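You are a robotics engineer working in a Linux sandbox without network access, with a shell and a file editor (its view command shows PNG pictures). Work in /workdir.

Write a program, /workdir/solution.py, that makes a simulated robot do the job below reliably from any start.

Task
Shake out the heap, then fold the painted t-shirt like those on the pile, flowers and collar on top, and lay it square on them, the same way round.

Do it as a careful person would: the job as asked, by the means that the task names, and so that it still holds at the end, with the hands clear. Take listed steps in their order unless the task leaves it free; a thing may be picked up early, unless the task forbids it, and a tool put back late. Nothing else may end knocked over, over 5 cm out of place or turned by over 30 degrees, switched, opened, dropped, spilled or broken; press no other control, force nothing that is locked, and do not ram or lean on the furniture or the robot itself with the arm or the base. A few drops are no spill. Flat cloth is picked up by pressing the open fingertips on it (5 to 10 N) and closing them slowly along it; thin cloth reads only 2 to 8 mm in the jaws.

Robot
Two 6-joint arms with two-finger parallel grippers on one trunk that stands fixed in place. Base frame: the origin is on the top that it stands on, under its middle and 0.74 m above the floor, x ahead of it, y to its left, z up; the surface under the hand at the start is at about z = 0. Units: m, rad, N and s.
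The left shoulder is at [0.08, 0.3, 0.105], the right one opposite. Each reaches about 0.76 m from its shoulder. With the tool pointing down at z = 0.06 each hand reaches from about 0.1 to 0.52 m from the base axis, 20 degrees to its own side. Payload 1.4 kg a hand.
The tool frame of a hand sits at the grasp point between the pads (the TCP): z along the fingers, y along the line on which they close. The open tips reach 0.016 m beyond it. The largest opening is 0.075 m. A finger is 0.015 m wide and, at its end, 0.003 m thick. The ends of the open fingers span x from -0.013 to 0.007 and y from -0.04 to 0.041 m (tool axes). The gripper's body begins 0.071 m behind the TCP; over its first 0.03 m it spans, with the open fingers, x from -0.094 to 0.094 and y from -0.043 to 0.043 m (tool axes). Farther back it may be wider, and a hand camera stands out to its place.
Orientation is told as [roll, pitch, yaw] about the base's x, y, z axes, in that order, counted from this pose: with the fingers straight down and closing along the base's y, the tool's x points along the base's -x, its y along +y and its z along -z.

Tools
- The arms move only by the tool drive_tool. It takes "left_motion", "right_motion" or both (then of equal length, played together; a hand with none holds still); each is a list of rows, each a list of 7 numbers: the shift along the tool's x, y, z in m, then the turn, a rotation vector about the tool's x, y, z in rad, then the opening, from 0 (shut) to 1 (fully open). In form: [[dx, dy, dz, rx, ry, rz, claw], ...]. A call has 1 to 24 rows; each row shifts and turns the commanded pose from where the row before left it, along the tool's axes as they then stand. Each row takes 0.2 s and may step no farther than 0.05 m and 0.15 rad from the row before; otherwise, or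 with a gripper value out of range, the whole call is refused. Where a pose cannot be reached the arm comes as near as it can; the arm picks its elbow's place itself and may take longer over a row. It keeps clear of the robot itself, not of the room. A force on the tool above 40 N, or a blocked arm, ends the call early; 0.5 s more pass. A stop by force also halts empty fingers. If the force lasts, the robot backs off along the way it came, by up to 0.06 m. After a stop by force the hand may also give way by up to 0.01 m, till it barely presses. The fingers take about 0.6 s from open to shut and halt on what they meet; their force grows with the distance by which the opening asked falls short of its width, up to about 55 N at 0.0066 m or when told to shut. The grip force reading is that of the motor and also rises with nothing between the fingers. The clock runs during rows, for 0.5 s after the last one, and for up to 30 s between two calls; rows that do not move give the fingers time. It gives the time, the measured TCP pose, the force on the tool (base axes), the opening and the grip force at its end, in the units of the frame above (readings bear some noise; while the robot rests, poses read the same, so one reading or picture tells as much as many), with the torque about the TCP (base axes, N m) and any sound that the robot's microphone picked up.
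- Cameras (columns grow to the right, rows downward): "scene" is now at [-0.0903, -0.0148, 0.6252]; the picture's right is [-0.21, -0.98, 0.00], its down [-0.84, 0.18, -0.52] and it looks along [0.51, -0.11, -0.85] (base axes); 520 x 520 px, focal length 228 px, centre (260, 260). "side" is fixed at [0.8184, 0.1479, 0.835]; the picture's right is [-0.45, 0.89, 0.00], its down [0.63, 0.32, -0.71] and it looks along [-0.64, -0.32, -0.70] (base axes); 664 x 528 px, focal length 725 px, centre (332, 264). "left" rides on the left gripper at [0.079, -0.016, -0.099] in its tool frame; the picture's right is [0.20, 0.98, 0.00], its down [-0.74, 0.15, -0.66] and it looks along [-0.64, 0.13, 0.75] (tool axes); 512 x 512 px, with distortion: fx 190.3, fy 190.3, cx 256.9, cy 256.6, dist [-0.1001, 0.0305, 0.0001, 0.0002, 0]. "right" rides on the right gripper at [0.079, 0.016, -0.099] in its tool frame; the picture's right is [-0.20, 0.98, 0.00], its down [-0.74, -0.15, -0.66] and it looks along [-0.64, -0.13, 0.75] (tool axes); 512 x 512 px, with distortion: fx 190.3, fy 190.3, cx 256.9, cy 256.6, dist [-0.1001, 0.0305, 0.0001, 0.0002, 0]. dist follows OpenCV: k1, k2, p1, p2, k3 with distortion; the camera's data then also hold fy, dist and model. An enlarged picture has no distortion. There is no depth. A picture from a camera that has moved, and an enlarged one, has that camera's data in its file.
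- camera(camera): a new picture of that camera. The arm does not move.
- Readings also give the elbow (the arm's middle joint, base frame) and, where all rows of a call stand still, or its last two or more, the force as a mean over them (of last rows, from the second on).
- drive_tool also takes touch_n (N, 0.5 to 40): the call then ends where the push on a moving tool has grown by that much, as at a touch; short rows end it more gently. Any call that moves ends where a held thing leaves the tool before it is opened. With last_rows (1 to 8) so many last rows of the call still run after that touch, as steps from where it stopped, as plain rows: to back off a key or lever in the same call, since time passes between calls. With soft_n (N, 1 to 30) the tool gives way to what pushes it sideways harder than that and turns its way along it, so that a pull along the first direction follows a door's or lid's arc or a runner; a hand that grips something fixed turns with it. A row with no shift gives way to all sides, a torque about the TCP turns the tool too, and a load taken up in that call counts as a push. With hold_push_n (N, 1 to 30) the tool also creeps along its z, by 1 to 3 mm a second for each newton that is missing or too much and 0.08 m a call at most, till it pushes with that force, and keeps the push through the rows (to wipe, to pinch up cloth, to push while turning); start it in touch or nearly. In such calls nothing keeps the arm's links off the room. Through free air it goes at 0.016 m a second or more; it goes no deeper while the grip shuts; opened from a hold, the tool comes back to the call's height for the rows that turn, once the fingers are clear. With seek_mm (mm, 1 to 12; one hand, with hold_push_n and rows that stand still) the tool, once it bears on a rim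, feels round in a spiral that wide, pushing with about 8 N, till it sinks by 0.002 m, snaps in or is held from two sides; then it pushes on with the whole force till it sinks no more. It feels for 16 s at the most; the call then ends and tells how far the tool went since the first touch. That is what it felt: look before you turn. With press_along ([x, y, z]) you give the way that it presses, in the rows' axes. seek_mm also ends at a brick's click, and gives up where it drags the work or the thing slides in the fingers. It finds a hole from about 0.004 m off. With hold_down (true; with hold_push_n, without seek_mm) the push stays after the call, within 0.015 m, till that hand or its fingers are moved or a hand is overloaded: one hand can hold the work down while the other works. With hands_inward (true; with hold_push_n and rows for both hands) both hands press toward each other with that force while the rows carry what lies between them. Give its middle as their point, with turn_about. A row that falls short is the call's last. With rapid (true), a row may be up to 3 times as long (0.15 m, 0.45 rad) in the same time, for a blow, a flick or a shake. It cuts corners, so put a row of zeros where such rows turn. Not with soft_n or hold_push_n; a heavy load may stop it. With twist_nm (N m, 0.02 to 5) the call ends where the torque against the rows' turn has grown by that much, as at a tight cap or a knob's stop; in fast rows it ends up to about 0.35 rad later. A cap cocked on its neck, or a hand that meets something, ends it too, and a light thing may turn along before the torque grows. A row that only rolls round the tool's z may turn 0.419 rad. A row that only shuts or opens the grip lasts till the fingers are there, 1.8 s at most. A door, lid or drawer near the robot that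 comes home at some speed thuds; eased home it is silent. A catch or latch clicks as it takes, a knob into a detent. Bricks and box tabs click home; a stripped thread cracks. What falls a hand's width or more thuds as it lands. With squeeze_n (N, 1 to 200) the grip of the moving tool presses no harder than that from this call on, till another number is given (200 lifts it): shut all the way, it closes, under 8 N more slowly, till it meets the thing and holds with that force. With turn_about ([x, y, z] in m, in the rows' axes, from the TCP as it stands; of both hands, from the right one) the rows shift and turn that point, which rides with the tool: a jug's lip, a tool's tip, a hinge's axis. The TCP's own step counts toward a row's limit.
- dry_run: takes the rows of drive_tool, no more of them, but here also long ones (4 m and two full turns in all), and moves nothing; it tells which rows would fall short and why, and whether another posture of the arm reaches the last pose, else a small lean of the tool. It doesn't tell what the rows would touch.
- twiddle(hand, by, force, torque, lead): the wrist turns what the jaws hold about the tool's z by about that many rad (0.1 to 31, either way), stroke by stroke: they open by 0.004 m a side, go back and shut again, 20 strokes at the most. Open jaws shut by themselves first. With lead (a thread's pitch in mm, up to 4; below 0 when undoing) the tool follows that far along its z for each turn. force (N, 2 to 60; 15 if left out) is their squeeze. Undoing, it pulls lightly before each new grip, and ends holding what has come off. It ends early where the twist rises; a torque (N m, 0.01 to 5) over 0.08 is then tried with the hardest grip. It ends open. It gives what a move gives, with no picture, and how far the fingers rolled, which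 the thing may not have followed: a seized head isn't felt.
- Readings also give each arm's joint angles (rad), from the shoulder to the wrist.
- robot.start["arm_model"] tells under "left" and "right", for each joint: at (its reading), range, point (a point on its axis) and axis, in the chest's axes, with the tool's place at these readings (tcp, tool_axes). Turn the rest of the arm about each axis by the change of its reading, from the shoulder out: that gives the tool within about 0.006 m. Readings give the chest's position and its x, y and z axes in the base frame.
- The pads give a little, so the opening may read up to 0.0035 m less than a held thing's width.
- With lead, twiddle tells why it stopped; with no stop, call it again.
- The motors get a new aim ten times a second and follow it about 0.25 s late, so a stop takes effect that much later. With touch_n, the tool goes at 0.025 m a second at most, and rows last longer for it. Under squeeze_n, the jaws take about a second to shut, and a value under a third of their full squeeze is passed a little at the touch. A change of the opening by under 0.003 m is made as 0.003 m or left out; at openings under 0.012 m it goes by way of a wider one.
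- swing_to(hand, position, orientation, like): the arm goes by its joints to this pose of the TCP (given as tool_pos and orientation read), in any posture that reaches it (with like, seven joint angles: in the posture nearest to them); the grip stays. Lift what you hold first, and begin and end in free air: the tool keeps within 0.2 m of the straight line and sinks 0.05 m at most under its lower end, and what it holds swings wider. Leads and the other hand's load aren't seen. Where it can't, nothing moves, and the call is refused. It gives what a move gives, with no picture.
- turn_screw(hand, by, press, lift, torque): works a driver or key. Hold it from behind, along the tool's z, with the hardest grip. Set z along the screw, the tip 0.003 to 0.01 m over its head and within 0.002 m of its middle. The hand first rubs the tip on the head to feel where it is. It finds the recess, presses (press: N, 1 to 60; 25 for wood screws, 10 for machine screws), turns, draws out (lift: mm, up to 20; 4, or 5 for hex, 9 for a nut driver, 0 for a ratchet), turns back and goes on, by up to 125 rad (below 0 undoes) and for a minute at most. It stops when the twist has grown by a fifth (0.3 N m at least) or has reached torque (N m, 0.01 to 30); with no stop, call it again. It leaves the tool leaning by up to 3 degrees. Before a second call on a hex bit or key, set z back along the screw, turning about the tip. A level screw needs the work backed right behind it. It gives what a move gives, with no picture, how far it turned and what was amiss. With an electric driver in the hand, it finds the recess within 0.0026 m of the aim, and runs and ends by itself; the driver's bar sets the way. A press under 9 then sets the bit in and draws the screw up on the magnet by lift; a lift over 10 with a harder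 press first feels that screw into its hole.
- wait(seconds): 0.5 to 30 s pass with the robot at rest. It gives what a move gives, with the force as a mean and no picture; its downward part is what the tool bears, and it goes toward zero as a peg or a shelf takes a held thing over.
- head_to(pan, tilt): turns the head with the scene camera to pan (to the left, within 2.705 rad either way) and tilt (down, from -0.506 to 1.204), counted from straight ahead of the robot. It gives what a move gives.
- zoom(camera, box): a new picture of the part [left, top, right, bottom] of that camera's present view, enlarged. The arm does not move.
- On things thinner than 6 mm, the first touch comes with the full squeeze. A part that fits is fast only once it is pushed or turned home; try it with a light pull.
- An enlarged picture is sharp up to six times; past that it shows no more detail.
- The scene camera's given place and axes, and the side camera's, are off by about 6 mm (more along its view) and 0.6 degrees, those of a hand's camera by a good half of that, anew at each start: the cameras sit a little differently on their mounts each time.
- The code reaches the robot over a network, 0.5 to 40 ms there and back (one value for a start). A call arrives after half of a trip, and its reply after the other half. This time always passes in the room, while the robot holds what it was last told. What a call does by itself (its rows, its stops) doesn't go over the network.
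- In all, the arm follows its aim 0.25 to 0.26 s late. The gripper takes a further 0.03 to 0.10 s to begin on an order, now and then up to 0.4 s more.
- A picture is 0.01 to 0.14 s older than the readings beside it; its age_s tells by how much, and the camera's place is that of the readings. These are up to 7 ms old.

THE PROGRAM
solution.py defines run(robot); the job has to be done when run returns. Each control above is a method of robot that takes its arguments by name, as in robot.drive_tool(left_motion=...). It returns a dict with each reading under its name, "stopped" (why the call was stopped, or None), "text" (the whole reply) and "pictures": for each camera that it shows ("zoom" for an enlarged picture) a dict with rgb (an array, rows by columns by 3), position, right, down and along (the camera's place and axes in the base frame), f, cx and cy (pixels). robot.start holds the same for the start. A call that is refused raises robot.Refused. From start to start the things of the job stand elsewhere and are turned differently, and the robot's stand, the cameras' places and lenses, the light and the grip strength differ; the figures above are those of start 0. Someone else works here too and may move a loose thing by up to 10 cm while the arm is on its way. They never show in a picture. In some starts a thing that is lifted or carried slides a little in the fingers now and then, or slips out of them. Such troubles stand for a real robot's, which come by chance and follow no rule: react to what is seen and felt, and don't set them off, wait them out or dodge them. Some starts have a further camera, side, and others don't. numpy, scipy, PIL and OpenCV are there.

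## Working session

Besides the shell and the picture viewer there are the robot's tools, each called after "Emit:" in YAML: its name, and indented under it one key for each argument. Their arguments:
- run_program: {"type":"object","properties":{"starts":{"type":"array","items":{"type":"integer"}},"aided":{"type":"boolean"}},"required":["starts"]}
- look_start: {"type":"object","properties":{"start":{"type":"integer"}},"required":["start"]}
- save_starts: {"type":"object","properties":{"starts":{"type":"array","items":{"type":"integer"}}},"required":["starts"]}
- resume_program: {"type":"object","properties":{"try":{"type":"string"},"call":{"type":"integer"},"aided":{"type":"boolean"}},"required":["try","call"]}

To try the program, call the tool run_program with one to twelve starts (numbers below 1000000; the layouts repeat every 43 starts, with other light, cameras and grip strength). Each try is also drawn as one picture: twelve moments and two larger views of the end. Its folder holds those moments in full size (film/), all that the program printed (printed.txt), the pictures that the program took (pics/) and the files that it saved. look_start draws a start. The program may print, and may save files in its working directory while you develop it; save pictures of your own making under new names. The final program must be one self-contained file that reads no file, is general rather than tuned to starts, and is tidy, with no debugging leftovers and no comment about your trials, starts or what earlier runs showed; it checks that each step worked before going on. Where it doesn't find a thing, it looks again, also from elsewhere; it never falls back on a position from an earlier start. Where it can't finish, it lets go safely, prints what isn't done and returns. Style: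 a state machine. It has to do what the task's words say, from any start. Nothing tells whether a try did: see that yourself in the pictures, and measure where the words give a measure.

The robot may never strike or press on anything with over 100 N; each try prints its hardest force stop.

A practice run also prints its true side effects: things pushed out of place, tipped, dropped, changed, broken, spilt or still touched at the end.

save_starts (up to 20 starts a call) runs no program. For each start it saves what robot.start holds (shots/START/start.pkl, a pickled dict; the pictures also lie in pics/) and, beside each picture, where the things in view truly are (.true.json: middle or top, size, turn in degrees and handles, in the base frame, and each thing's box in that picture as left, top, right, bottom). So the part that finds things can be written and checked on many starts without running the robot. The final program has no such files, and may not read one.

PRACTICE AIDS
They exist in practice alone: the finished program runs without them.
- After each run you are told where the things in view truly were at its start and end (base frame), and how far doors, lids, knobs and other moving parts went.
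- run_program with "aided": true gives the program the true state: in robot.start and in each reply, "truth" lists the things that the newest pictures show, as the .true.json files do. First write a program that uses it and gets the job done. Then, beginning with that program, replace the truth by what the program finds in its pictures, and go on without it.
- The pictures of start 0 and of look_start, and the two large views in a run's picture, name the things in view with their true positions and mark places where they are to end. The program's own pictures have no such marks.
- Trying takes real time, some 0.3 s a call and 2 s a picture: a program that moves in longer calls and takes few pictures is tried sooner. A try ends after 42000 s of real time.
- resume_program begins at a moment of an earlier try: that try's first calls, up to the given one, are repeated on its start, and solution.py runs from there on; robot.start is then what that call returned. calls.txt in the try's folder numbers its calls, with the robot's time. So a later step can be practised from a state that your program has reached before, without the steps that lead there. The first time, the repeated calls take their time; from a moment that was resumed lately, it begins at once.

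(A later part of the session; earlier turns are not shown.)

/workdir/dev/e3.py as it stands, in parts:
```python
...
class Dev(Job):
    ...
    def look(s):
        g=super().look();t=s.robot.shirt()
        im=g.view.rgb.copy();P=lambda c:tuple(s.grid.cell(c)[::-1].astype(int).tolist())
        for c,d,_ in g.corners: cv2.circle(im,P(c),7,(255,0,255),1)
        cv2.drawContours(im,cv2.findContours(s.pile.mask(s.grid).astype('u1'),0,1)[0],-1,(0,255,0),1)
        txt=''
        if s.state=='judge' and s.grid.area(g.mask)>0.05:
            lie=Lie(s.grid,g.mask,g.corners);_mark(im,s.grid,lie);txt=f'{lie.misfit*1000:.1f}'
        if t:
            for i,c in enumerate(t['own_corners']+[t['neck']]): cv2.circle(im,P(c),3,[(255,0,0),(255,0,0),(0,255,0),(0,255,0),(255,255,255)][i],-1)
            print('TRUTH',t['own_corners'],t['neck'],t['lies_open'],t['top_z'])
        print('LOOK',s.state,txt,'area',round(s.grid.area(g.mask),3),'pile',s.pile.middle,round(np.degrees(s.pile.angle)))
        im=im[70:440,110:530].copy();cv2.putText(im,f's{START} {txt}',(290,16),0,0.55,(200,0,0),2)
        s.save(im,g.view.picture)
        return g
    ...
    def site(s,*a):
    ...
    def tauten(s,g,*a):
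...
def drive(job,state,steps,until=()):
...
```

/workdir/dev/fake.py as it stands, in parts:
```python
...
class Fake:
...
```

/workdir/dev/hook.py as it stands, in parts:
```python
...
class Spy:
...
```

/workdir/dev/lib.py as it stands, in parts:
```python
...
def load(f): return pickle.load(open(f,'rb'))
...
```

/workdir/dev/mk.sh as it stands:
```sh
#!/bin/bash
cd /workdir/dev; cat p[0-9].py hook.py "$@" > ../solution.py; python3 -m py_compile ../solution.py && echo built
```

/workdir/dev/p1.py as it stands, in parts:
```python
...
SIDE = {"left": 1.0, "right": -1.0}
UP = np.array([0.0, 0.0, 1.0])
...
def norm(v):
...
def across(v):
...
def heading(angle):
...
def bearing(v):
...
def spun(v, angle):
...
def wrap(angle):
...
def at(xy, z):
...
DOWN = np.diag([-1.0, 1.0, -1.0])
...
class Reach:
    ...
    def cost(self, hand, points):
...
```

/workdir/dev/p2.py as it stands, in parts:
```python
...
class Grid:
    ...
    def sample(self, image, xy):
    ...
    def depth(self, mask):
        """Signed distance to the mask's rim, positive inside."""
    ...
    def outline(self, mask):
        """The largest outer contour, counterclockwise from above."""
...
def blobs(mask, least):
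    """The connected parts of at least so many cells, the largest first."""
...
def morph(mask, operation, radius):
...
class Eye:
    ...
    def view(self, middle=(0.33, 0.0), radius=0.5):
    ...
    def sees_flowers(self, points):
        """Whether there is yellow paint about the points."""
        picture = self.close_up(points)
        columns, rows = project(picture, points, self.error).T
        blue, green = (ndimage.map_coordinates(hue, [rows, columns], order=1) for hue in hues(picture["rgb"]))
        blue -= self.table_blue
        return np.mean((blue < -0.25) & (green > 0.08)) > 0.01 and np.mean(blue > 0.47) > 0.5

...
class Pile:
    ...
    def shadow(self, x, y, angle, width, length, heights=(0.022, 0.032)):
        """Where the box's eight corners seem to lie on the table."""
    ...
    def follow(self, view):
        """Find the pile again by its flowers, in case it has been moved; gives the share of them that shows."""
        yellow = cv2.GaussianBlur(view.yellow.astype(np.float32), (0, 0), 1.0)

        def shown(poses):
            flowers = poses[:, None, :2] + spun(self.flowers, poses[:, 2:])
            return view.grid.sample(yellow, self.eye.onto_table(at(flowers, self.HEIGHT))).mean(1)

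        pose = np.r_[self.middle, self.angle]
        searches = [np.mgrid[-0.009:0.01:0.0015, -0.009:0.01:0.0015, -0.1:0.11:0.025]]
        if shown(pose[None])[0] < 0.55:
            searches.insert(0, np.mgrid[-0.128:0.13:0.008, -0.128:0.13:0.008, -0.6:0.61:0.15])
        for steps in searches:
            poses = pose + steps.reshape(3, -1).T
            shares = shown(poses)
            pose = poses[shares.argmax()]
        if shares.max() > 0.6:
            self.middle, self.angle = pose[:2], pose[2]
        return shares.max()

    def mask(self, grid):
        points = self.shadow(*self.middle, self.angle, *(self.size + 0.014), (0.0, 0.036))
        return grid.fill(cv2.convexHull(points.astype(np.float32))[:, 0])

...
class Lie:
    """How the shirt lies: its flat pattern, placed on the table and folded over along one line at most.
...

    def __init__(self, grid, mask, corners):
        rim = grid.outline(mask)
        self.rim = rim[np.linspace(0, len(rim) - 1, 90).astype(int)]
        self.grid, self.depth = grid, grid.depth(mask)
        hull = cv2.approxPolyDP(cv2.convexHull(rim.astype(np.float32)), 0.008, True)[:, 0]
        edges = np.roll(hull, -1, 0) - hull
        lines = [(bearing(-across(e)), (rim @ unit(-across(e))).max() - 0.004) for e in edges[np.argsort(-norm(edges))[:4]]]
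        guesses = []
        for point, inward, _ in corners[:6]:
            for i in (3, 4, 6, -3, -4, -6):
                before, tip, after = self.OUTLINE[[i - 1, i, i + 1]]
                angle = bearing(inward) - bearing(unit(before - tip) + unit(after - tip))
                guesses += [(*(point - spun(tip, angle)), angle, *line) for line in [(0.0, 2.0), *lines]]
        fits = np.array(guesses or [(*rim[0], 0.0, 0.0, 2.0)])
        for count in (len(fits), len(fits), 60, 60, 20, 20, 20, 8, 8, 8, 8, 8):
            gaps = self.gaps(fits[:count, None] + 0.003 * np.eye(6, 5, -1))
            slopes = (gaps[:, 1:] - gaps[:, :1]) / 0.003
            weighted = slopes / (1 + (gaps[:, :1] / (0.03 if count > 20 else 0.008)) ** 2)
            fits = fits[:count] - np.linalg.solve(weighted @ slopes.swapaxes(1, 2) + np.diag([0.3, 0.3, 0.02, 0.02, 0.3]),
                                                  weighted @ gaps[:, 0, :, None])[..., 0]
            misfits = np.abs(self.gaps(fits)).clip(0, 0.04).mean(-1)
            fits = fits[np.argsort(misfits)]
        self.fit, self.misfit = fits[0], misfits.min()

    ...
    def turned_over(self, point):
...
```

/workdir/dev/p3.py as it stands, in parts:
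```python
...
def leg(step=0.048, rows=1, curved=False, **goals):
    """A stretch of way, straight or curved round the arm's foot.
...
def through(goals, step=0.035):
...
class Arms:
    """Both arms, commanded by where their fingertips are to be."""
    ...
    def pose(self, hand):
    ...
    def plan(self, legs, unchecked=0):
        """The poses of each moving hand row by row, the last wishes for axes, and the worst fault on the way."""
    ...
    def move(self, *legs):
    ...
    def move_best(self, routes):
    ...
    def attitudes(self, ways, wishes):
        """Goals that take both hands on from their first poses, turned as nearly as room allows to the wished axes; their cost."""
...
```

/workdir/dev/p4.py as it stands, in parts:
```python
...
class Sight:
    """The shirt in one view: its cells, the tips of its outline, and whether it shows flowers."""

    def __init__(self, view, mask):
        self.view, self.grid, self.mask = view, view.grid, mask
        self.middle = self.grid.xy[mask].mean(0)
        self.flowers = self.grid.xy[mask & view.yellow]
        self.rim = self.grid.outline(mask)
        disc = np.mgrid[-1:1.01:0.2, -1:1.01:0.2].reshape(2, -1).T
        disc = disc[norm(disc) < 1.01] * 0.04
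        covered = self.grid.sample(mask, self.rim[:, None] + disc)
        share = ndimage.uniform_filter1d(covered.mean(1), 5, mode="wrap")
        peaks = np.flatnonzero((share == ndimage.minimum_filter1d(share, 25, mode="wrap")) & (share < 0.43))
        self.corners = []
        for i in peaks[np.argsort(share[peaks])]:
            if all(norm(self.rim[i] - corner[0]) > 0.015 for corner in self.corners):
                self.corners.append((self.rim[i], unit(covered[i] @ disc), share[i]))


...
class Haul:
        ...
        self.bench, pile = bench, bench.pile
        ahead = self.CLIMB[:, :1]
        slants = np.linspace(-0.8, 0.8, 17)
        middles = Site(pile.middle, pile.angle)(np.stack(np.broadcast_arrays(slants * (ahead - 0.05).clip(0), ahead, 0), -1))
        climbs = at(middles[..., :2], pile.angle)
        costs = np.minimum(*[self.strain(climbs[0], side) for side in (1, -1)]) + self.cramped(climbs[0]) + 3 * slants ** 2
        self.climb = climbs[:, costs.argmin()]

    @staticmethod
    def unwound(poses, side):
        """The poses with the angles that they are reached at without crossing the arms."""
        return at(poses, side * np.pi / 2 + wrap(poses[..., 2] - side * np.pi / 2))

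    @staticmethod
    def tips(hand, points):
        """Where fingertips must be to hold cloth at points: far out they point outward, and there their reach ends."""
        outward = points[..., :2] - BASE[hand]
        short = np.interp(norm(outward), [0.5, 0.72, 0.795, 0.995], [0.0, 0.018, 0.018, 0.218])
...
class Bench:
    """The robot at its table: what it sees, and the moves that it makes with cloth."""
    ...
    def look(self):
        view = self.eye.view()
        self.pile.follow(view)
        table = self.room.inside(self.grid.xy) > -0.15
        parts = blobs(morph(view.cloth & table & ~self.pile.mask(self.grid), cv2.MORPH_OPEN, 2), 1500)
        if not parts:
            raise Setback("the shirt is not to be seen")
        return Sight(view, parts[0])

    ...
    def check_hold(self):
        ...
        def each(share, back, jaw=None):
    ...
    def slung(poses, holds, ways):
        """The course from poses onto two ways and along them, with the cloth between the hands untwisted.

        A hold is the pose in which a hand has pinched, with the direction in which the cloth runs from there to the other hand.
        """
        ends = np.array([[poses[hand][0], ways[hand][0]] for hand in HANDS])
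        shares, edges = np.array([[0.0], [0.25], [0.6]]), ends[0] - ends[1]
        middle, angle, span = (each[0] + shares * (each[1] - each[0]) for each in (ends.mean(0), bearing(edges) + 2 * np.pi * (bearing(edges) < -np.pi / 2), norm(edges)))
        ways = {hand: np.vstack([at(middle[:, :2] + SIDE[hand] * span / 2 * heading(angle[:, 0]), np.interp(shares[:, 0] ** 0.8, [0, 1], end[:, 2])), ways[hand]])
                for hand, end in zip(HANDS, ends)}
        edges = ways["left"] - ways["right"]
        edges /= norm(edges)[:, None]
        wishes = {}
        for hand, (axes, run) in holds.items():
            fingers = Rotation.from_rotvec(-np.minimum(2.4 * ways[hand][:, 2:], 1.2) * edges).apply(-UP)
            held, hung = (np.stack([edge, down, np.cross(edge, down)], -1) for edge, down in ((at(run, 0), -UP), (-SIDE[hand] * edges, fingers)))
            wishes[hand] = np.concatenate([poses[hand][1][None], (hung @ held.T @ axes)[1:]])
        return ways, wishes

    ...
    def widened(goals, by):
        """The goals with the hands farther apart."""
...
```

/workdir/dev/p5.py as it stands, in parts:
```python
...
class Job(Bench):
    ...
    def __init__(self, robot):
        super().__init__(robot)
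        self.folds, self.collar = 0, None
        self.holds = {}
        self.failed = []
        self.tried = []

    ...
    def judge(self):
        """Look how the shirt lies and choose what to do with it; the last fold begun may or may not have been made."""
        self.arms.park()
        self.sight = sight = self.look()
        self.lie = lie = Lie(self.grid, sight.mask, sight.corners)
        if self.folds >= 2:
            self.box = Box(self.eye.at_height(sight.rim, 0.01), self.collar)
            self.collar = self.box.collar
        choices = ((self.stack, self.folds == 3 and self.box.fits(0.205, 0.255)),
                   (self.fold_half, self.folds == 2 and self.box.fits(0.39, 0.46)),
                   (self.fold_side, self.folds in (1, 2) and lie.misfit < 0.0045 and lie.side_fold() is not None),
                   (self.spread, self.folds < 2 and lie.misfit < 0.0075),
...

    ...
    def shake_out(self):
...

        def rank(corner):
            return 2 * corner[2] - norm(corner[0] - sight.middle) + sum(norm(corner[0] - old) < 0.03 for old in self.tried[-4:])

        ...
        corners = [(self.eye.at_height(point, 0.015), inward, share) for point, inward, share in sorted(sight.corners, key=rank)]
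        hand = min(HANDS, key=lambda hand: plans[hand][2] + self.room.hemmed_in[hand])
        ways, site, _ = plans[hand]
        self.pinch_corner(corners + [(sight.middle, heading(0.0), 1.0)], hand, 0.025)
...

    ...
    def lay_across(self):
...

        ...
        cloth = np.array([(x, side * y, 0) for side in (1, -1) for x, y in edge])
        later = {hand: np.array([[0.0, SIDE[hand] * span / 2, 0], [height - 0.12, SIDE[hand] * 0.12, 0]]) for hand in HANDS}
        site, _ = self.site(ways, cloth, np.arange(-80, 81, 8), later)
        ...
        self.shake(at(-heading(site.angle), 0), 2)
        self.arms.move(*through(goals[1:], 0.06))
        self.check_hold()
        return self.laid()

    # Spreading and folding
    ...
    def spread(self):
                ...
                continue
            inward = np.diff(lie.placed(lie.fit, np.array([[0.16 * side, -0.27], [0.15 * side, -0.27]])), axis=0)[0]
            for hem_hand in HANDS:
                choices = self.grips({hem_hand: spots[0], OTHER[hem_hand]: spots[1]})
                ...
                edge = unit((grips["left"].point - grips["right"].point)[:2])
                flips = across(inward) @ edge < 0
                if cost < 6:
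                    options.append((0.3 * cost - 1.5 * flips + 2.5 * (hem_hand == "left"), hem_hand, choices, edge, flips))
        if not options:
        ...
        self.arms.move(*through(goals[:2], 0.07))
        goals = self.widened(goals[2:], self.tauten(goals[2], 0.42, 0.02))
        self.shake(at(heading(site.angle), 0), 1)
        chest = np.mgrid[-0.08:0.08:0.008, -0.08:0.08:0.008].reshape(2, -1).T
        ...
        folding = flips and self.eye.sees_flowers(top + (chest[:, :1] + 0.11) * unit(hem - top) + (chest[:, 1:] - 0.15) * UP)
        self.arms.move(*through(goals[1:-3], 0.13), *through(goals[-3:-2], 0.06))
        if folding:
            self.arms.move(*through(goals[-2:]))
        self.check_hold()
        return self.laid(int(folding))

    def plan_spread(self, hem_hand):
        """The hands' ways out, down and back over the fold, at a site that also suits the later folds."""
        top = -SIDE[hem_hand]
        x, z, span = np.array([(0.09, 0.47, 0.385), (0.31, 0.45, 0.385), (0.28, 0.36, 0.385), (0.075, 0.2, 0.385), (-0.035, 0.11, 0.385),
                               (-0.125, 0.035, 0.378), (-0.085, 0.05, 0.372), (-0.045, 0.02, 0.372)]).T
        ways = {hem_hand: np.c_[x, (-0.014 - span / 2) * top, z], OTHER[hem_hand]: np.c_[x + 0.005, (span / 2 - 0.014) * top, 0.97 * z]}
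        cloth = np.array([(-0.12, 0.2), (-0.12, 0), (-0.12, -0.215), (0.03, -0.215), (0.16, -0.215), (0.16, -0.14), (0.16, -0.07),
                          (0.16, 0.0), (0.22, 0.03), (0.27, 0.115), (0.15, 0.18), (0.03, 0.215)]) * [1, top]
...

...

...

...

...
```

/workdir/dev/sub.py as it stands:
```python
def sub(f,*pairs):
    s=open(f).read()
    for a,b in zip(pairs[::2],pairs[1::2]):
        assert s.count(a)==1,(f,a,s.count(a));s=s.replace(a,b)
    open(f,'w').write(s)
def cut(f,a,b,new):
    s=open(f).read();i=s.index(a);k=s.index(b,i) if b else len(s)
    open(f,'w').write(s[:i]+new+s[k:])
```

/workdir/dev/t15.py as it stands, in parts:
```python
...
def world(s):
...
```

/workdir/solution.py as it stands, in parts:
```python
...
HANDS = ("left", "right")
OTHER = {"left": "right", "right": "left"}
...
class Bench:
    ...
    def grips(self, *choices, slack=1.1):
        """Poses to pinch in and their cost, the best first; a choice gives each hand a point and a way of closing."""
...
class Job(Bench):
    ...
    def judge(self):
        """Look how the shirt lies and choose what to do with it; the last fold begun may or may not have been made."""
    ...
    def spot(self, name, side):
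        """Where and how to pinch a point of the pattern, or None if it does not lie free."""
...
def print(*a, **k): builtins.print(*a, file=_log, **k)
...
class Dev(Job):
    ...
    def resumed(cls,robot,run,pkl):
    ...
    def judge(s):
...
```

View /workdir/dev/m.png

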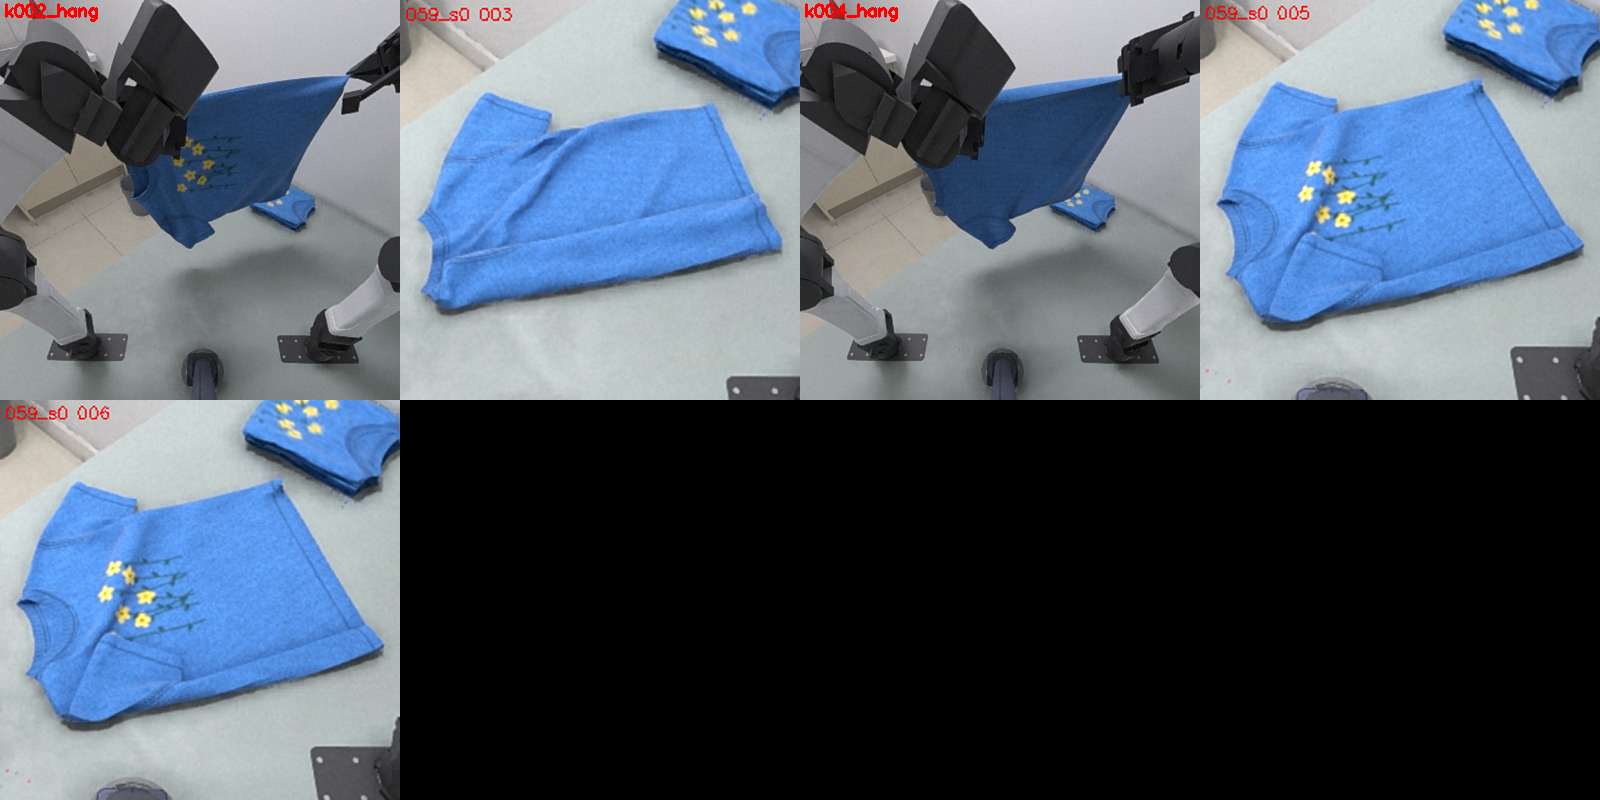

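```bash
cd /workdir/dev; grep -A7 'STATE spread' ../runs/059_start0/log.txt | grep -v '^  \[' | cut -c1-150; cat t37.py; cat t15.py
```

```text
STATE spread call 133 t 0 wall 4
SITE ['right', 'left'] [ 0.285 -0.075] 15.0 5.63 cpu 11.43
  course 0.3 4.3 0.001 [[0.0, -0.0, 1.0], [0.2, 0.1, 0.7]]
  course 0.4 4.3 0.001 [[0.0, -0.0, -1.3], [0.2, 0.1, 0.7]]
  course 0.5 3.8 0.0 [[0.0, -0.0, 1.0], [0.0, -0.0, -1.7]]
  course 0.6 3.8 0.0 [[0.0, -0.0, -1.3], [0.0, -0.0, -1.7]]
PINCH {'left': (array([0.359, 0.107]), array([ 0.  , -0.  ,  0.98])), 'right': (array([ 0.427, -0.237]), array([0.15, 0.14, 0.74]))}
--
STATE spread call 149 t 232.8 wall 196
SITE ['right', 'left'] [ 0.285 -0.075] 15.0 5.63 cpu 12.01
  course 0.5 3.9 0.0 [[0.0, -0.0, 0.9], [0.0, -0.0, -1.7]]
  course 0.6 4.0 0.0 [[0.0, -0.0, -1.3], [0.0, -0.0, -1.7]]
  course 0.9 4.0 0.0 [[0.0, -0.0, 0.9], [0.3, 0.3, 0.7]]
  course 1.0 3.9 0.0 [[0.0, -0.0, -1.3], [0.3, 0.3, 0.7]]
PINCH {'left': (array([0.374, 0.103]), array([ 0.  , -0.  ,  0.92])), 'right': (array([ 0.458, -0.244]), array([ 0.  , -0.  , -1.68]))}
--
STATE spread call 164 t 270.6 wall 389
SITE ['right', 'left'] [ 0.285 -0.075] 15.0 5.63 cpu 12.38
  course 0.4 197.2 0.047 [[0.0, -0.0, 0.1], [-0.2, 0.1, -0.3]]
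  course 0.8 134.6 0.038 [[0.0, -0.0, 0.1], [-0.2, -0.3, 0.9]]
  course 1.0 197.9 0.047 [[0.0, 0.2, -1.8], [-0.2, 0.1, -0.3]]
  course 1.4 134.9 0.037 [[0.0, 0.2, -1.8], [-0.2, -0.3, 0.9]]
SETBACK the hands have no room for the next move
STATE recover call 164 t 270.6 wall 406
--
STATE spread call 165 t 270.6 wall 418
SITE ['right', 'left'] [ 0.285 -0.075] 15.0 5.63 cpu 11.83
  course 0.4 197.2 0.047 [[0.0, -0.0, 0.1], [-0.2, 0.1, -0.3]]
  course 0.8 134.7 0.038 [[0.0, -0.0, 0.1], [-0.2, -0.3, 0.9]]
  course 1.0 197.9 0.047 [[0.0, 0.2, -1.8], [-0.2, 0.1, -0.3]]
  course 1.4 134.9 0.037 [[0.0, 0.2, -1.8], [-0.2, -0.3, 0.9]]
SETBACK the hands have no room for the next move
from t15 import *
import sys,builtins
from types import SimpleNamespace as NS
_plan=Arms.plan
def dbg(s,legs,unchecked=0):
    out=_plan(s,legs,unchecked)
    if unchecked and out[2]>0.014 and DBG:
        ways,_,marks=s.trace(legs)
        for h in HANDS: ways[h][:,3:6]=s.room.lean_along(h,ways[h][:,:3],ways[h][:,3:6])
        P={h:(w[:,:3],tool_axes(h,w[:,:3],w[:,3:6])) for h,w in ways.items()}
        F=np.array([s.room.fault(h,*P[h]) for h in HANDS]+[crowding(P['left'],P['right'])]);F[:,:marks[1]]=0
        k,i=np.unravel_index(F.argmax(),F.shape)
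        builtins.print('   worst',['left','right','crowd'][k],i,marks,F[k,i].round(3),ways['left'][i,:6].round(2),ways['right'][i,:6].round(2),'clear',[s.room.clearance(forward(h,inverse(h,*P[h]))[2])[i].round(3) for h in HANDS])
    return out
Arms.plan=dbg
for s in map(int,sys.argv[1:]):
    j,_=world(s);DBG=0
    for h in HANDS: j.arms.sent[h]=(np.array([0.35,0.33*SIDE[h],0.16]),DOWN)
    hem='right';got=[];j.site=lambda *a:(got.append(Bench.site(j,*a)),got[-1])[1]
    j.plan_spread(hem);S,c=got[0];top=-SIDE[hem];collar=top*across(heading(S.angle));DBG=1;print('START',s,S.origin,np.degrees(S.angle))
    j.collar=collar;sp=[(S([sd*0.06,0.195*top,0]),0.6*collar+sd*heading(S.angle)) for sd in(-1,1)]
    def pin(g,*a): raise Setback('ok')
    j.pinch=pin
    try: j.fold(j.grips(*j.either_way(*sp)),lambda p:p+at(-0.405*collar,0.015),0.55)
    except Setback as e: print(e)
    j.collar=-collar;j.box=NS(frame=Site(S([0,-0.14*top,0])[:2],bearing(j.collar)-np.pi/2),width=0.095,length=0.12)
    try: j.stack()
    except Setback as e: print(e)
exec(open('lib.py').read())
import time
class Stub: pass
def world(s):
    st=load(f'../shots/{s}/start.pkl');r=Stub();r.start=st
    room,_=find_table(st['pictures']['scene'])
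    t=true_pile(s);p=Pile.__new__(Pile);p.middle=np.array(t['centre'][:2]);p.size=np.array([0.189,0.229]);p.angle=np.radians(t['yaw'])
    b=Job.__new__(Job);b.room=room;b.grid=Eye.GRID;e=Eye.__new__(Eye);e.room=room;e.whole=st['pictures']['scene'];e.error=np.zeros(6);b.eye=e;b.arms=Arms(r,e);b.reach=Reach(room);room.pile=p;b.holding=set();b.pile=p
    return b,t
if __name__=='__main__':
  for s in range(33):
    b,t=world(s)
    o=np.argsort(bearing(b.room.normals))
    print(s,b.pile.middle,np.degrees(b.pile.angle).round(),[(int(np.degrees(bearing(b.room.normals[k]))),round(b.room.offsets[k],2),'W' if b.room.walled[k] else '') for k in o if b.room.normals[k,0]>-0.5].__repr__().replace('np.float64',''),[round(float(b.room.clearance(b.arms.balls(h))),3) for h in HANDS])
```

```bash
cd /workdir/dev; cat lib.py | head -40; cat > st.py <<'EOF'
"""Load a kept state into a Job on the stand-in: j=state('059_start0/k005_judge')"""
import sys,os,pickle,numpy as np,builtins
from fake import Fake
os.makedirs('/tmp/000_start0',exist_ok=True);_d=os.getcwd();os.chdir('/tmp/000_start0');sys.path.insert(0,'/workdir')
import solution as S
from solution import *
os.chdir(_d);S.print=print=builtins.print;S.keep=lambda *a:None
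def state(name,cls=None):
    run,pk=name.split('/');st=int(run.split('start')[1]);k=pickle.load(open(f'/workdir/runs/{name}.pkl','rb'))
    r=Fake(st);r.o=dict(k['arms']['reply']);r.o['truth']=k['truth'];r.start=dict(r.o);r.truth=k['truth'];r.n=0;r.clock=0
    r.shirt=lambda:None
    c=pickle.load(open(f'/workdir/runs/{run}/cal.pkl','rb'));r.zoom=lambda **_:dict(pictures={'zoom':k['pic']},text='');r.pic=c['whole']
    os.chdir('/tmp/000_start0');j=(cls or S.Dev).resumed(r,run,pk);os.chdir(_d);j.true=next((t for t in k['truth'] or [] if t['name'].startswith('painted t')),None)
    return j
EOF
cat > t38.py <<'EOF'
from st import *
j=state('059_start0/k005_judge');j.judge();print(j.lie.fit,j.sight.corners)
for side in(1,-1):
    sp=j.spot('hem',side),j.spot('shoulder',side);print(side,sp)
    if all(sp):
        for h in HANDS: print(h,j.grips({h:sp[0],OTHER[h]:sp[1]})[0][1])
EOF
python3 t38.py
```

```text
import pickle,sys,glob,json,os
for f in sorted(glob.glob('/workdir/dev/p[0-9].py')): exec(open(f).read())
from mont import mont
np.set_printoptions(precision=3,suppress=True,linewidth=200)
def mkeye(run):
    d=pickle.load(open(run+'/cal.pkl','rb'));e=Eye.__new__(Eye)
    e.error,e.table_blue,e.whole=d['err'],d['tb'],d['whole'];r=d['room'];e.room=Room(r['normals'],r['offsets'],r['walled'])
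    return e
def load(f): return pickle.load(open(f,'rb'))
def start_of(r): return int(r.rstrip('/').split('start')[-1])
def true_pile(s): return max([t for t in json.load(open(f'/workdir/shots/{s}/pics/000_scene.true.json'))['things'] if t['name'].startswith('folded')],key=lambda t:t['centre'][2])
LOOK start  area 0.13 pile [ 0.59 -0.31] 146
[ 0.227  0.135  0.271 -2.9   -0.125] [(array([ 0.502, -0.23 ]), array([-0.842,  0.539]), np.float32(0.25679013)), (array([ 0.218, -0.318]), array([0.406, 0.914]), np.float32(0.30864197)), (array([0.492, 0.084]), array([-0.921, -0.389]), np.float32(0.3111111)), (array([0.178, 0.124]), array([ 0.297, -0.955]), np.float32(0.36790124)), (array([0.276, 0.15 ]), array([ 0.21 , -0.978]), np.float32(0.38765433)), (array([0.126, 0.084]), array([ 0.809, -0.588]), np.float32(0.4)), (array([ 0.46 , -0.004]), array([-0.867,  0.499]), np.float32(0.42469135))]
1 ((array([ 0.485, -0.219,  0.   ]), array([-0.539, -0.842])), (array([0.371, 0.118, 0.   ]), array([ 0.983, -0.183])))
left 133.09032337404471
right 0.4872523831151009
-1 ((array([ 0.226, -0.3  ,  0.   ]), array([-0.914,  0.406])), (array([0.12, 0.06, 0.  ]), array([ 0.971, -0.239])))
left 63.21743316292406
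right 0.3647215998875294
```

```bash
cd /workdir/dev; python3 - <<'EOF'
from sub import *
cut('p4.py','    @staticmethod\n    def slung','        edges = ways["left"] - ways["right"]','''    def onto(self, poses, ways):
        """The ways, with a start put before them on which the hands swing round from their poses and rise where there is room."""
        left, right = (np.array([poses[hand][0], ways[hand][0]]) for hand in HANDS)
        angles = wrap(bearing(left - right) - np.pi / 2) + np.pi / 2
        shares, options = np.array([0.0, 0.25, 0.6]), []
        angle, span = (np.interp(shares, [0, 1], ends) for ends in (angles, norm(left - right)))
        for power, early, out in np.mgrid[0.8:2.1:0.6, 0:0.31:0.3, 0:0.11:0.05].reshape(3, -1).T:
            middle = (left + right)[0] / 2 + np.outer(shares + early * (shares > 0), np.diff(left + right, axis=0) / 2) + np.outer(shares > 0, [out, 0, 0])
            start = {hand: at(middle[:, :2] + SIDE[hand] * span[:, None] / 2 * heading(angle), np.interp(shares ** power, [0, 1], ends[:, 2]))
                     for hand, ends in zip(HANDS, (left, right))}
            options.append((sum(self.reach.cost(hand, start[hand][1:] + nudge).sum() for hand in HANDS for nudge in ([0, 0, 0], [-0.03, 0, 0.02]))
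                            + 0.1 * power + 0.2 * early + out, start))
        start = min(options, key=lambda option: option[0])[1]
        return {hand: np.vstack([start[hand], ways[hand]]) for hand in HANDS}

    def slung(self, poses, holds, ways):
        """The course from poses onto two ways and along them, with the cloth between the hands untwisted.

        A hold is the axes in which a hand has pinched, with the direction in which the cloth runs from there to the other hand.
        """
        ways = self.onto(poses, ways)
''')
sub('p5.py','''np.array([[0.16 * side, -0.27], [0.15 * side, -0.27]])), axis=0)[0]
''','''np.array([[0.08 * side, -0.1], [0.07 * side, -0.1]])), axis=0)[0]
            doubled = lie.turned_over(np.array([0.24 * side, -0.1])) != lie.turned_over(np.array([0.08 * side, -0.1]))
''','''                flips = across(inward) @ edge < 0
''','''                flips = across(inward) @ edge < 0 and not doubled
''','0.3 * cost - 1.5 * flips + 2.5 *','0.3 * cost - 1.5 * flips + doubled + 2.5 *',
'Lie(self.grid, sight.mask, sight.corners)','Lie(sight)',
'''        self.arms.move(*through(goals[1:], 0.06))
        self.check_hold()
''','''        self.arms.move(*through(goals[1:], 0.06))
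        self.check_hold()
        self.tried.append(goals[-1][self.first_hand][0][:2])
''','''        hand = min(HANDS, key=lambda hand: plans[hand][2] + self.room.hemmed_in[hand])
''','''        self.first_hand = hand = min(HANDS, key=lambda hand: plans[hand][2] + self.room.hemmed_in[hand])
''','        self.holds = {}\n','        self.holds, self.first_hand = {}, "left"\n','sum(norm(corner[0] - old) < 0.03 for','sum(norm(corner[0] - old) < 0.05 for','self.tried[-4:]','self.tried[-3:]')
sub('p2.py','''    def __init__(self, grid, mask, corners):
        rim = grid.outline(mask)
        self.rim = rim[np.linspace(0, len(rim) - 1, 90).astype(int)]
        self.grid, self.depth = grid, grid.depth(mask)
''','''    def __init__(self, sight):
        grid, rim, corners = sight.grid, sight.rim, sight.corners
        self.rim = sight.edge[np.linspace(0, len(sight.edge) - 1, 90).astype(int)]
        self.grid, self.depth = grid, grid.depth(sight.mask | sight.hidden)
''','np.mean(blue > 0.47) > 0.5','np.mean(blue > 0.47) > 0.3',
'''        if shown(pose[None])[0] < 0.55:
''','''        if shown(pose[None])[0] < 0.55 and view.cloth[self.mask(view.grid, -0.03)].mean() < 0.98:
''','''    def mask(self, grid):
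        points = self.shadow(*self.middle, self.angle, *(self.size + 0.014), (0.0, 0.036))''','''    def mask(self, grid, margin=0.007):
        points = self.shadow(*self.middle, self.angle, *(self.size + 2 * margin), (0.0, 0.036))''','self.mask(view.grid, -0.03)','self.mask(view.grid, -0.015)')
sub('p4.py','''    """The shirt in one view: its cells, the tips of its outline, and whether it shows flowers."""

    def __init__(self, view, mask):
        self.view, self.grid, self.mask = view, view.grid, mask
''','''    """The shirt in one view: its cells, its outline, the part of that which is clear of hidden places, and its tips."""

    def __init__(self, view, mask, hidden):
        self.view, self.grid, self.mask, self.hidden = view, view.grid, mask, hidden
''','''        disc = np.mgrid[-1:1.01:0.2''','''        self.edge = self.rim[self.grid.sample(self.grid.depth(hidden), self.rim) < -0.005]
        disc = np.mgrid[-1:1.01:0.2''',
'''        parts = blobs(morph(view.cloth & table & ~self.pile.mask(self.grid), cv2.MORPH_OPEN, 2), 1500)''','''        hidden = self.pile.mask(self.grid)
        parts = blobs(morph(view.cloth & table & ~hidden, cv2.MORPH_OPEN, 2), 1500)''','Sight(view, parts[0])','Sight(view, parts[0], hidden)')
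sub('e3.py','Lie(s.grid,g.mask,g.corners)','Lie(g)')
EOF
cat > e5.py <<'EOF'
def run(robot):
    job=Dev(Spy(robot))
    drive(job,job.survey,26)
EOF
./mk.sh e3.py e5.py
cat > t39.py <<'EOF'
"""dry-run states from kept looks: t39.py name..."""
from st import *
import traceback
Arms.play=S._play
for n in sys.argv[1:]:
    j=state(n);print('=====',n);f=j.judge
    try:
        for i in range(3):
            j.state=f.__name__;print('STATE',j.state);f=f()
            if i==0: print('misfit',round(j.lie.misfit*1000,1))
            if f.__name__=='judge': break
    except Setback as e: print('SETBACK',e)
EOF
python3 t39.py 059_start0/k005_judge 054_start3/k016_judge 054_start12/k011_judge 054_start7/k004_judge 054_start7/k014_judge 054_start2/k012_judge 054_start9/k017_judge 054_start16/k018_judge 054_start0/k001_judge 054_start2/k001_judge 054_start11/k001_judge 2>&1 | cut -c1-170
```

```text
built
===== 059_start0/k005_judge
STATE judge
LOOK judge 2.5 area 0.13 pile [ 0.59 -0.31] 146
misfit 2.5
STATE spread
SITE ['right', 'left'] [ 0.285 -0.075] 15.0 5.63 cpu 12.01
  course 0.5 4.0 0.0 [[0.0, -0.0, 0.9], [0.0, -0.0, -1.7]]
  course 0.6 4.0 0.0 [[0.0, -0.0, -1.4], [0.0, -0.0, -1.7]]
  course 1.6 4.8 0.0 [[0.0, -0.0, 0.9], [0.4, 0.3, 0.5]]
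  course 1.7 4.8 0.0 [[0.0, -0.0, -1.4], [0.4, 0.3, 0.5]]
PINCH {'left': (array([0.371, 0.118]), array([ 0.  , -0.  ,  0.88])), 'right': (array([ 0.485, -0.219]), array([ 0.  , -0.  , -1.69]))}
SPAN 0.42 [[1.2, -0.6, 1.4], [1.1, -0.0, -1.8]] w [0.003, 0.003]
===== 054_start3/k016_judge
STATE judge
LOOK judge 2.5 area 0.098 pile [0.559 0.184] 144
misfit 2.5
STATE spread
SITE ['right', 'left'] [0.27 0.03] 15.0 17.67 cpu 11.91
  course 0.6 8.2 0.013 [[0.0, -0.0, 1.7], [-0.1, 0.2, -1.1]]
  course 1.0 10.7 0.013 [[0.0, -0.0, 1.7], [-0.3, -0.1, 0.4]]
  course 1.0 8.2 0.013 [[0.2, -0.0, -0.0], [-0.1, 0.2, -1.1]]
  course 1.5 10.7 0.013 [[0.2, -0.0, -0.0], [-0.3, -0.1, 0.4]]
PINCH {'left': (array([0.455, 0.042]), array([ 0.  , -0.  ,  1.74])), 'right': (array([ 0.36 , -0.296]), array([-0.09,  0.19, -1.15]))}
SPAN 0.42 [[1.2, -0.3, 1.8], [1.2, 0.6, -1.7]] w [0.003, 0.003]
  faults [0.024] {'left': array([0.1 , 0.18, 0.03]), 'right': array([ 0.21, -0.22,  0.04])}
SETBACK the arms have no clear way
===== 054_start12/k011_judge
STATE judge
LOOK judge 4.5 area 0.087 pile [0.569 0.204] 212
misfit 4.5
STATE spread
SITE ['left', 'right'] [0.255 0.015] 15.0 24.01 cpu 12.24
  course 0.3 69.2 0.029 [[0.0, -0.0, -0.3], [0.3, 0.1, 0.2]]
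  course 1.0 80.0 0.029 [[0.0, -0.0, 1.2], [0.3, 0.1, 0.2]]
SETBACK the hands have no room for the next move
===== 054_start7/k004_judge
STATE judge
LOOK judge 3.6 area 0.104 pile [ 0.488 -0.23 ] 107
misfit 3.6
STATE spread
STATE rehang
PINCH {'left': (array([0.112, 0.141]), array([ 0.  , -0.  , -0.43])), 'right': (array([0.508, 0.023]), array([0.5 , 0.16, 0.29]))}
===== 054_start7/k014_judge
STATE judge
LOOK judge 6.6 area 0.078 pile [ 0.488 -0.23 ] 107
misfit 6.6
STATE spread
SITE ['left', 'right'] [0.285 0.015] 20.0 5.9 cpu 11.98
  course 0.4 5.8 0.004 [[-0.2, 0.1, -0.3], [0.2, 0.1, 0.7]]
  course 0.6 5.3 0.005 [[-0.2, 0.1, -0.3], [0.0, 0.1, -1.8]]
  course 1.1 5.1 0.005 [[-0.1, 0.2, -1.2], [0.2, 0.1, 0.7]]
  course 1.3 5.0 0.005 [[-0.1, 0.2, -1.2], [0.0, 0.1, -1.8]]
PINCH {'left': (array([0.195, 0.278]), array([-0.2 ,  0.07, -0.34])), 'right': (array([0.409, 0.04 ]), array([0.16, 0.13, 0.67]))}
SPAN 0.42 [[1.3, -0.3, 0.4], [1.3, 0.2, 0.7]] w [0.003, 0.003]
  faults [0.024] {'left': array([0.09, 0.18, 0.04]), 'right': array([ 0.24, -0.21,  0.03])}
SETBACK the arms have no clear way
===== 054_start2/k012_judge
STATE judge
LOOK judge 3.6 area 0.099 pile [0.539 0.139] 163
misfit 3.6
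STATE spread
STATE rehang
===== 054_start9/k017_judge
STATE judge
LOOK judge 3.3 area 0.098 pile [0.499 0.231] 168
misfit 3.3
STATE spread
STATE rehang
PINCH {'left': (array([ 0.079, -0.058]), array([-0.05,  0.42, -1.46])), 'right': (array([ 0.46 , -0.051]), array([0.31, 0.02, 0.07]))}
===== 054_start16/k018_judge
STATE judge
LOOK judge 3.1 area 0.103 pile [ 0.546 -0.261] 154
misfit 3.1
STATE spread
STATE rehang
PINCH {'left': (array([0.13 , 0.132]), array([ 0.  , -0.  , -0.16])), 'right': (array([ 0.526, -0.055]), array([0.35, 0.23, 0.57]))}
===== 054_start0/k001_judge
STATE judge
LOOK judge  area 0.033 pile [ 0.59 -0.31] 146
misfit 11.9
STATE shake_out
SITE ['left'] [0.3 0. ] -80.0 0.0 cpu 0.04
SITE ['right'] [0.285 0.015] 120.0 0.01 cpu 0.06
PINCH {'left': (array([ 0.29 , -0.146]), array([ 0.2 , -0.24, -0.88]))}
LOOK shake_out  area 0.033 pile [ 0.59 -0.31] 146
PINCH {'right': (array([ 0.297, -0.155]), array([ 0. , -0. , -0.3]))}
STATE lay_across
SITE ['left', 'right'] [0.3 0. ] 10.0 0.0 cpu 0.03
SPAN 0.5 [[0.1, 0.0, 1.9], [0.2, 0.0, -0.9]] w [0.003, 0.003]
SITE ['left', 'right'] [ 0.255 -0.105] 32.0 0.07 cpu 0.08
===== 054_start2/k001_judge
STATE judge
LOOK judge  area 0.031 pile [0.539 0.139] 163
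misfit 11.9
STATE shake_out
SITE ['left'] [0.3 0. ] -80.0 0.0 cpu 0.04
SITE ['right'] [0.255 0.15 ] 120.0 0.09 cpu 0.06
PINCH {'left': (array([0.091, 0.085]), array([ 0.  , -0.  , -1.21]))}
LOOK shake_out  area 0.031 pile [0.539 0.139] 163
PINCH {'right': (array([0.244, 0.05 ]), array([ 0.  , -0.  , -0.55]))}
STATE lay_across
SITE ['left', 'right'] [ 0.3  -0.03] 40.0 0.02 cpu 0.04
SPAN 0.5 [[0.0, -0.1, 1.2], [0.3, -0.1, -1.3]] w [0.003, 0.003]
SITE ['left', 'right'] [ 0.315 -0.225] 64.0 0.27 cpu 0.09
===== 054_start11/k001_judge
STATE judge
LOOK judge  area 0.035 pile [0.373 0.408] 228
misfit 9.9
STATE shake_out
SITE ['left'] [0.3 0. ] -140.0 0.0 cpu 0.06
SITE ['right'] [0.3 0. ] 80.0 0.0 cpu 0.04
PINCH {'left': (array([0.094, 0.073]), array([ 0.  , -0.  , -1.11]))}
LOOK shake_out  area 0.035 pile [0.373 0.408] 228
PINCH {'right': (array([0.095, 0.071]), array([-0.01, -0.1 ,  1.44]))}
STATE lay_across
SITE ['left', 'right'] [0.3 0. ] -20.0 0.0 cpu 0.04
SPAN 0.5 [[0.7, 0.1, 1.9], [0.0, 0.2, 0.4]] w [0.003, 0.003]
SITE ['left', 'right'] [0.285 0.12 ] -40.0 0.13 cpu 0.08
```

```bash
cd /workdir/dev; python3 - <<'EOF'
from sub import *
cut('p5.py','        x, z, span = np.array','        cloth = np.array([(-0.12, 0.2)','''        top_x, hem_x, z, span = np.array([(0.09, 0.08, 0.47, 0.4), (0.3, 0.24, 0.445, 0.395), (0.28, 0.23, 0.36, 0.395), (0.08, 0.07, 0.2, 0.4),
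                                          (-0.03, -0.035, 0.11, 0.395), (-0.12, -0.125, 0.035, 0.38), (-0.08, -0.085, 0.05, 0.375), (-0.04, -0.045, 0.02, 0.375)]).T
        ways = {hem_hand: np.c_[hem_x, (-0.014 - span / 2) * top, z], OTHER[hem_hand]: np.c_[top_x, (span / 2 - 0.014) * top, 0.97 * z]}
''')
sub('p5.py','''        goals = self.widened(goals[2:], self.tauten(goals[2], 0.42, 0.02))
''','''        goals, extra = goals[2:], self.tauten(goals[2], 0.42, 0.02)
''','''        self.arms.move(*through(goals[1:-3], 0.13), *through(goals[-3:-2], 0.06))
        if folding:
            self.arms.move(*through(goals[-2:]))
''','''        courses = [self.widened(goals, share * extra) for share in (1, 0.5, 0)]
        self.arms.move_best([*through(each[1:-3], 0.13), *through(each[-3:-2], 0.06)] for each in courses)
        if folding:
            self.arms.move_best(through(each[-2:]) for each in courses)
''','''np.array([[0.0, SIDE[hand] * span / 2, 0], [height - 0.12, SIDE[hand] * 0.12, 0]])''','''np.array([[0.0, SIDE[hand] * span / 2, 0], [-0.04, SIDE[hand] * span / 2, 0], [height - 0.12, SIDE[hand] * 0.12, 0]])''')
EOF
./mk.sh e3.py e5.py
cat > t40.py <<'EOF'
"""spread site and course per layout"""
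from t15 import *
import builtins
out=builtins.print
def print(*a): pass
for s in map(int,sys.argv[2:]):
  j,_=world(s)
  for hem in {'r':['right'],'l':['left'],'b':['right','left']}[sys.argv[1]]:
    for h in HANDS: j.arms.sent[h]=(np.array([0.35,0.33*SIDE[h],0.16]),DOWN)
    got=[];j.site=lambda *a:(got.append(Bench.site(j,*a)),got[-1])[1]
    ways,S=j.plan_spread(hem);top=-SIDE[hem]
    sp={hem:(S([0.146,-0.2*top,0]),spun(np.array([0.7,0.7*top]),S.angle)),OTHER[hem]:(S([0.138,0.172*top,0]),spun(np.array([0.9,-0.4*top]),S.angle))}
    ch=j.grips(sp);edge=across(heading(S.angle));res=[]
    for g,c in ch:
        goals,more=j.arms.attitudes(*j.slung({h:(p+0.025*UP,a) for h,(p,a) in g.items()},{h:(g[h].axes,-SIDE[h]*edge) for h in HANDS},ways))
        f=j.arms.plan([leg(**{h:(p+0.025*UP,a,None) for h,(p,a) in g.items()}),*through(goals)],1)[2];res.append((round(c,1),round(more,1),round(f,3)))
    out(s,hem,S.origin,np.degrees(S.angle).round(),round(got[0][1],1),[tuple(map(float,r)) for r in res],flush=True)
EOF
(python3 t40.py r 0 2 3 5 7 9 11 > a.txt &  python3 t40.py r 12 13 14 16 21 24 28 > b.txt; wait); cat a.txt b.txt
```

```text
built
0 right [ 0.285 -0.075] 20.0 5.7 [(0.5, 4.0, 0.0), (0.7, 4.2, 0.0), (1.5, 4.7, 0.001), (1.7, 5.0, 0.0)]
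2 right [ 0.3   -0.075] 60.0 12.3 [(0.7, 12.2, 0.008), (101.3, 24.5, 0.009)]
3 right [0.3   0.015] 25.0 9.7 [(0.4, 3.8, 0.0), (0.6, 3.6, 0.0), (1.1, 5.8, 0.0), (1.2, 5.9, 0.0)]
5 right [0.3   0.045] 25.0 12.1 [(0.5, 10.2, 0.015), (0.5, 9.9, 0.015), (1.2, 11.7, 0.016), (1.2, 11.5, 0.015)]
7 right [ 0.27 -0.03] 20.0 7.7 [(103.9, 3.3, 0.0), (104.0, 3.6, 0.0), (129.5, 4.2, 0.0), (129.6, 3.9, 0.0)]
9 right [ 0.3   -0.075] 60.0 19.8 [(0.7, 14.0, 0.008), (101.3, 25.0, 0.006)]
11 right [0.3   0.045] 30.0 4.7 [(0.8, 3.1, 0.0), (1.7, 4.2, 0.0), (2.3, 3.5, 0.0), (3.1, 4.6, 0.0)]
12 right [0.3   0.045] 25.0 17.2 [(0.5, 22.1, 0.024), (0.5, 23.1, 0.024), (1.2, 23.3, 0.024), (1.2, 23.6, 0.024)]
13 right [0.27  0.015] 25.0 4.6 [(100.4, 3.5, 0.0), (100.7, 3.6, 0.0), (101.1, 4.7, 0.0), (101.3, 4.9, 0.0)]
14 right [ 0.3  -0.09] 60.0 14.1 [(0.7, 11.6, 0.0), (101.3, 30.5, 0.012)]
16 right [ 0.27 -0.03] 20.0 7.1 [(101.2, 3.7, 0.0), (101.4, 3.9, 0.0), (107.4, 4.8, 0.0), (107.6, 4.6, 0.001)]
21 right [0.33  0.075] 25.0 6.7 [(1.1, 3.4, 0.0), (1.1, 3.3, 0.0), (2.3, 3.5, 0.0), (2.3, 3.4, 0.0)]
24 right [ 0.345 -0.12 ] 80.0 38.9 [(2.7, 61.9, 0.036), (3.2, 87.8, 0.038), (113.4, 82.5, 0.036), (113.9, 102.0, 0.038)]
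28 right [ 0.3   -0.075] 60.0 14.7 [(0.7, 13.6, 0.008), (101.3, 24.2, 0.008)]
```

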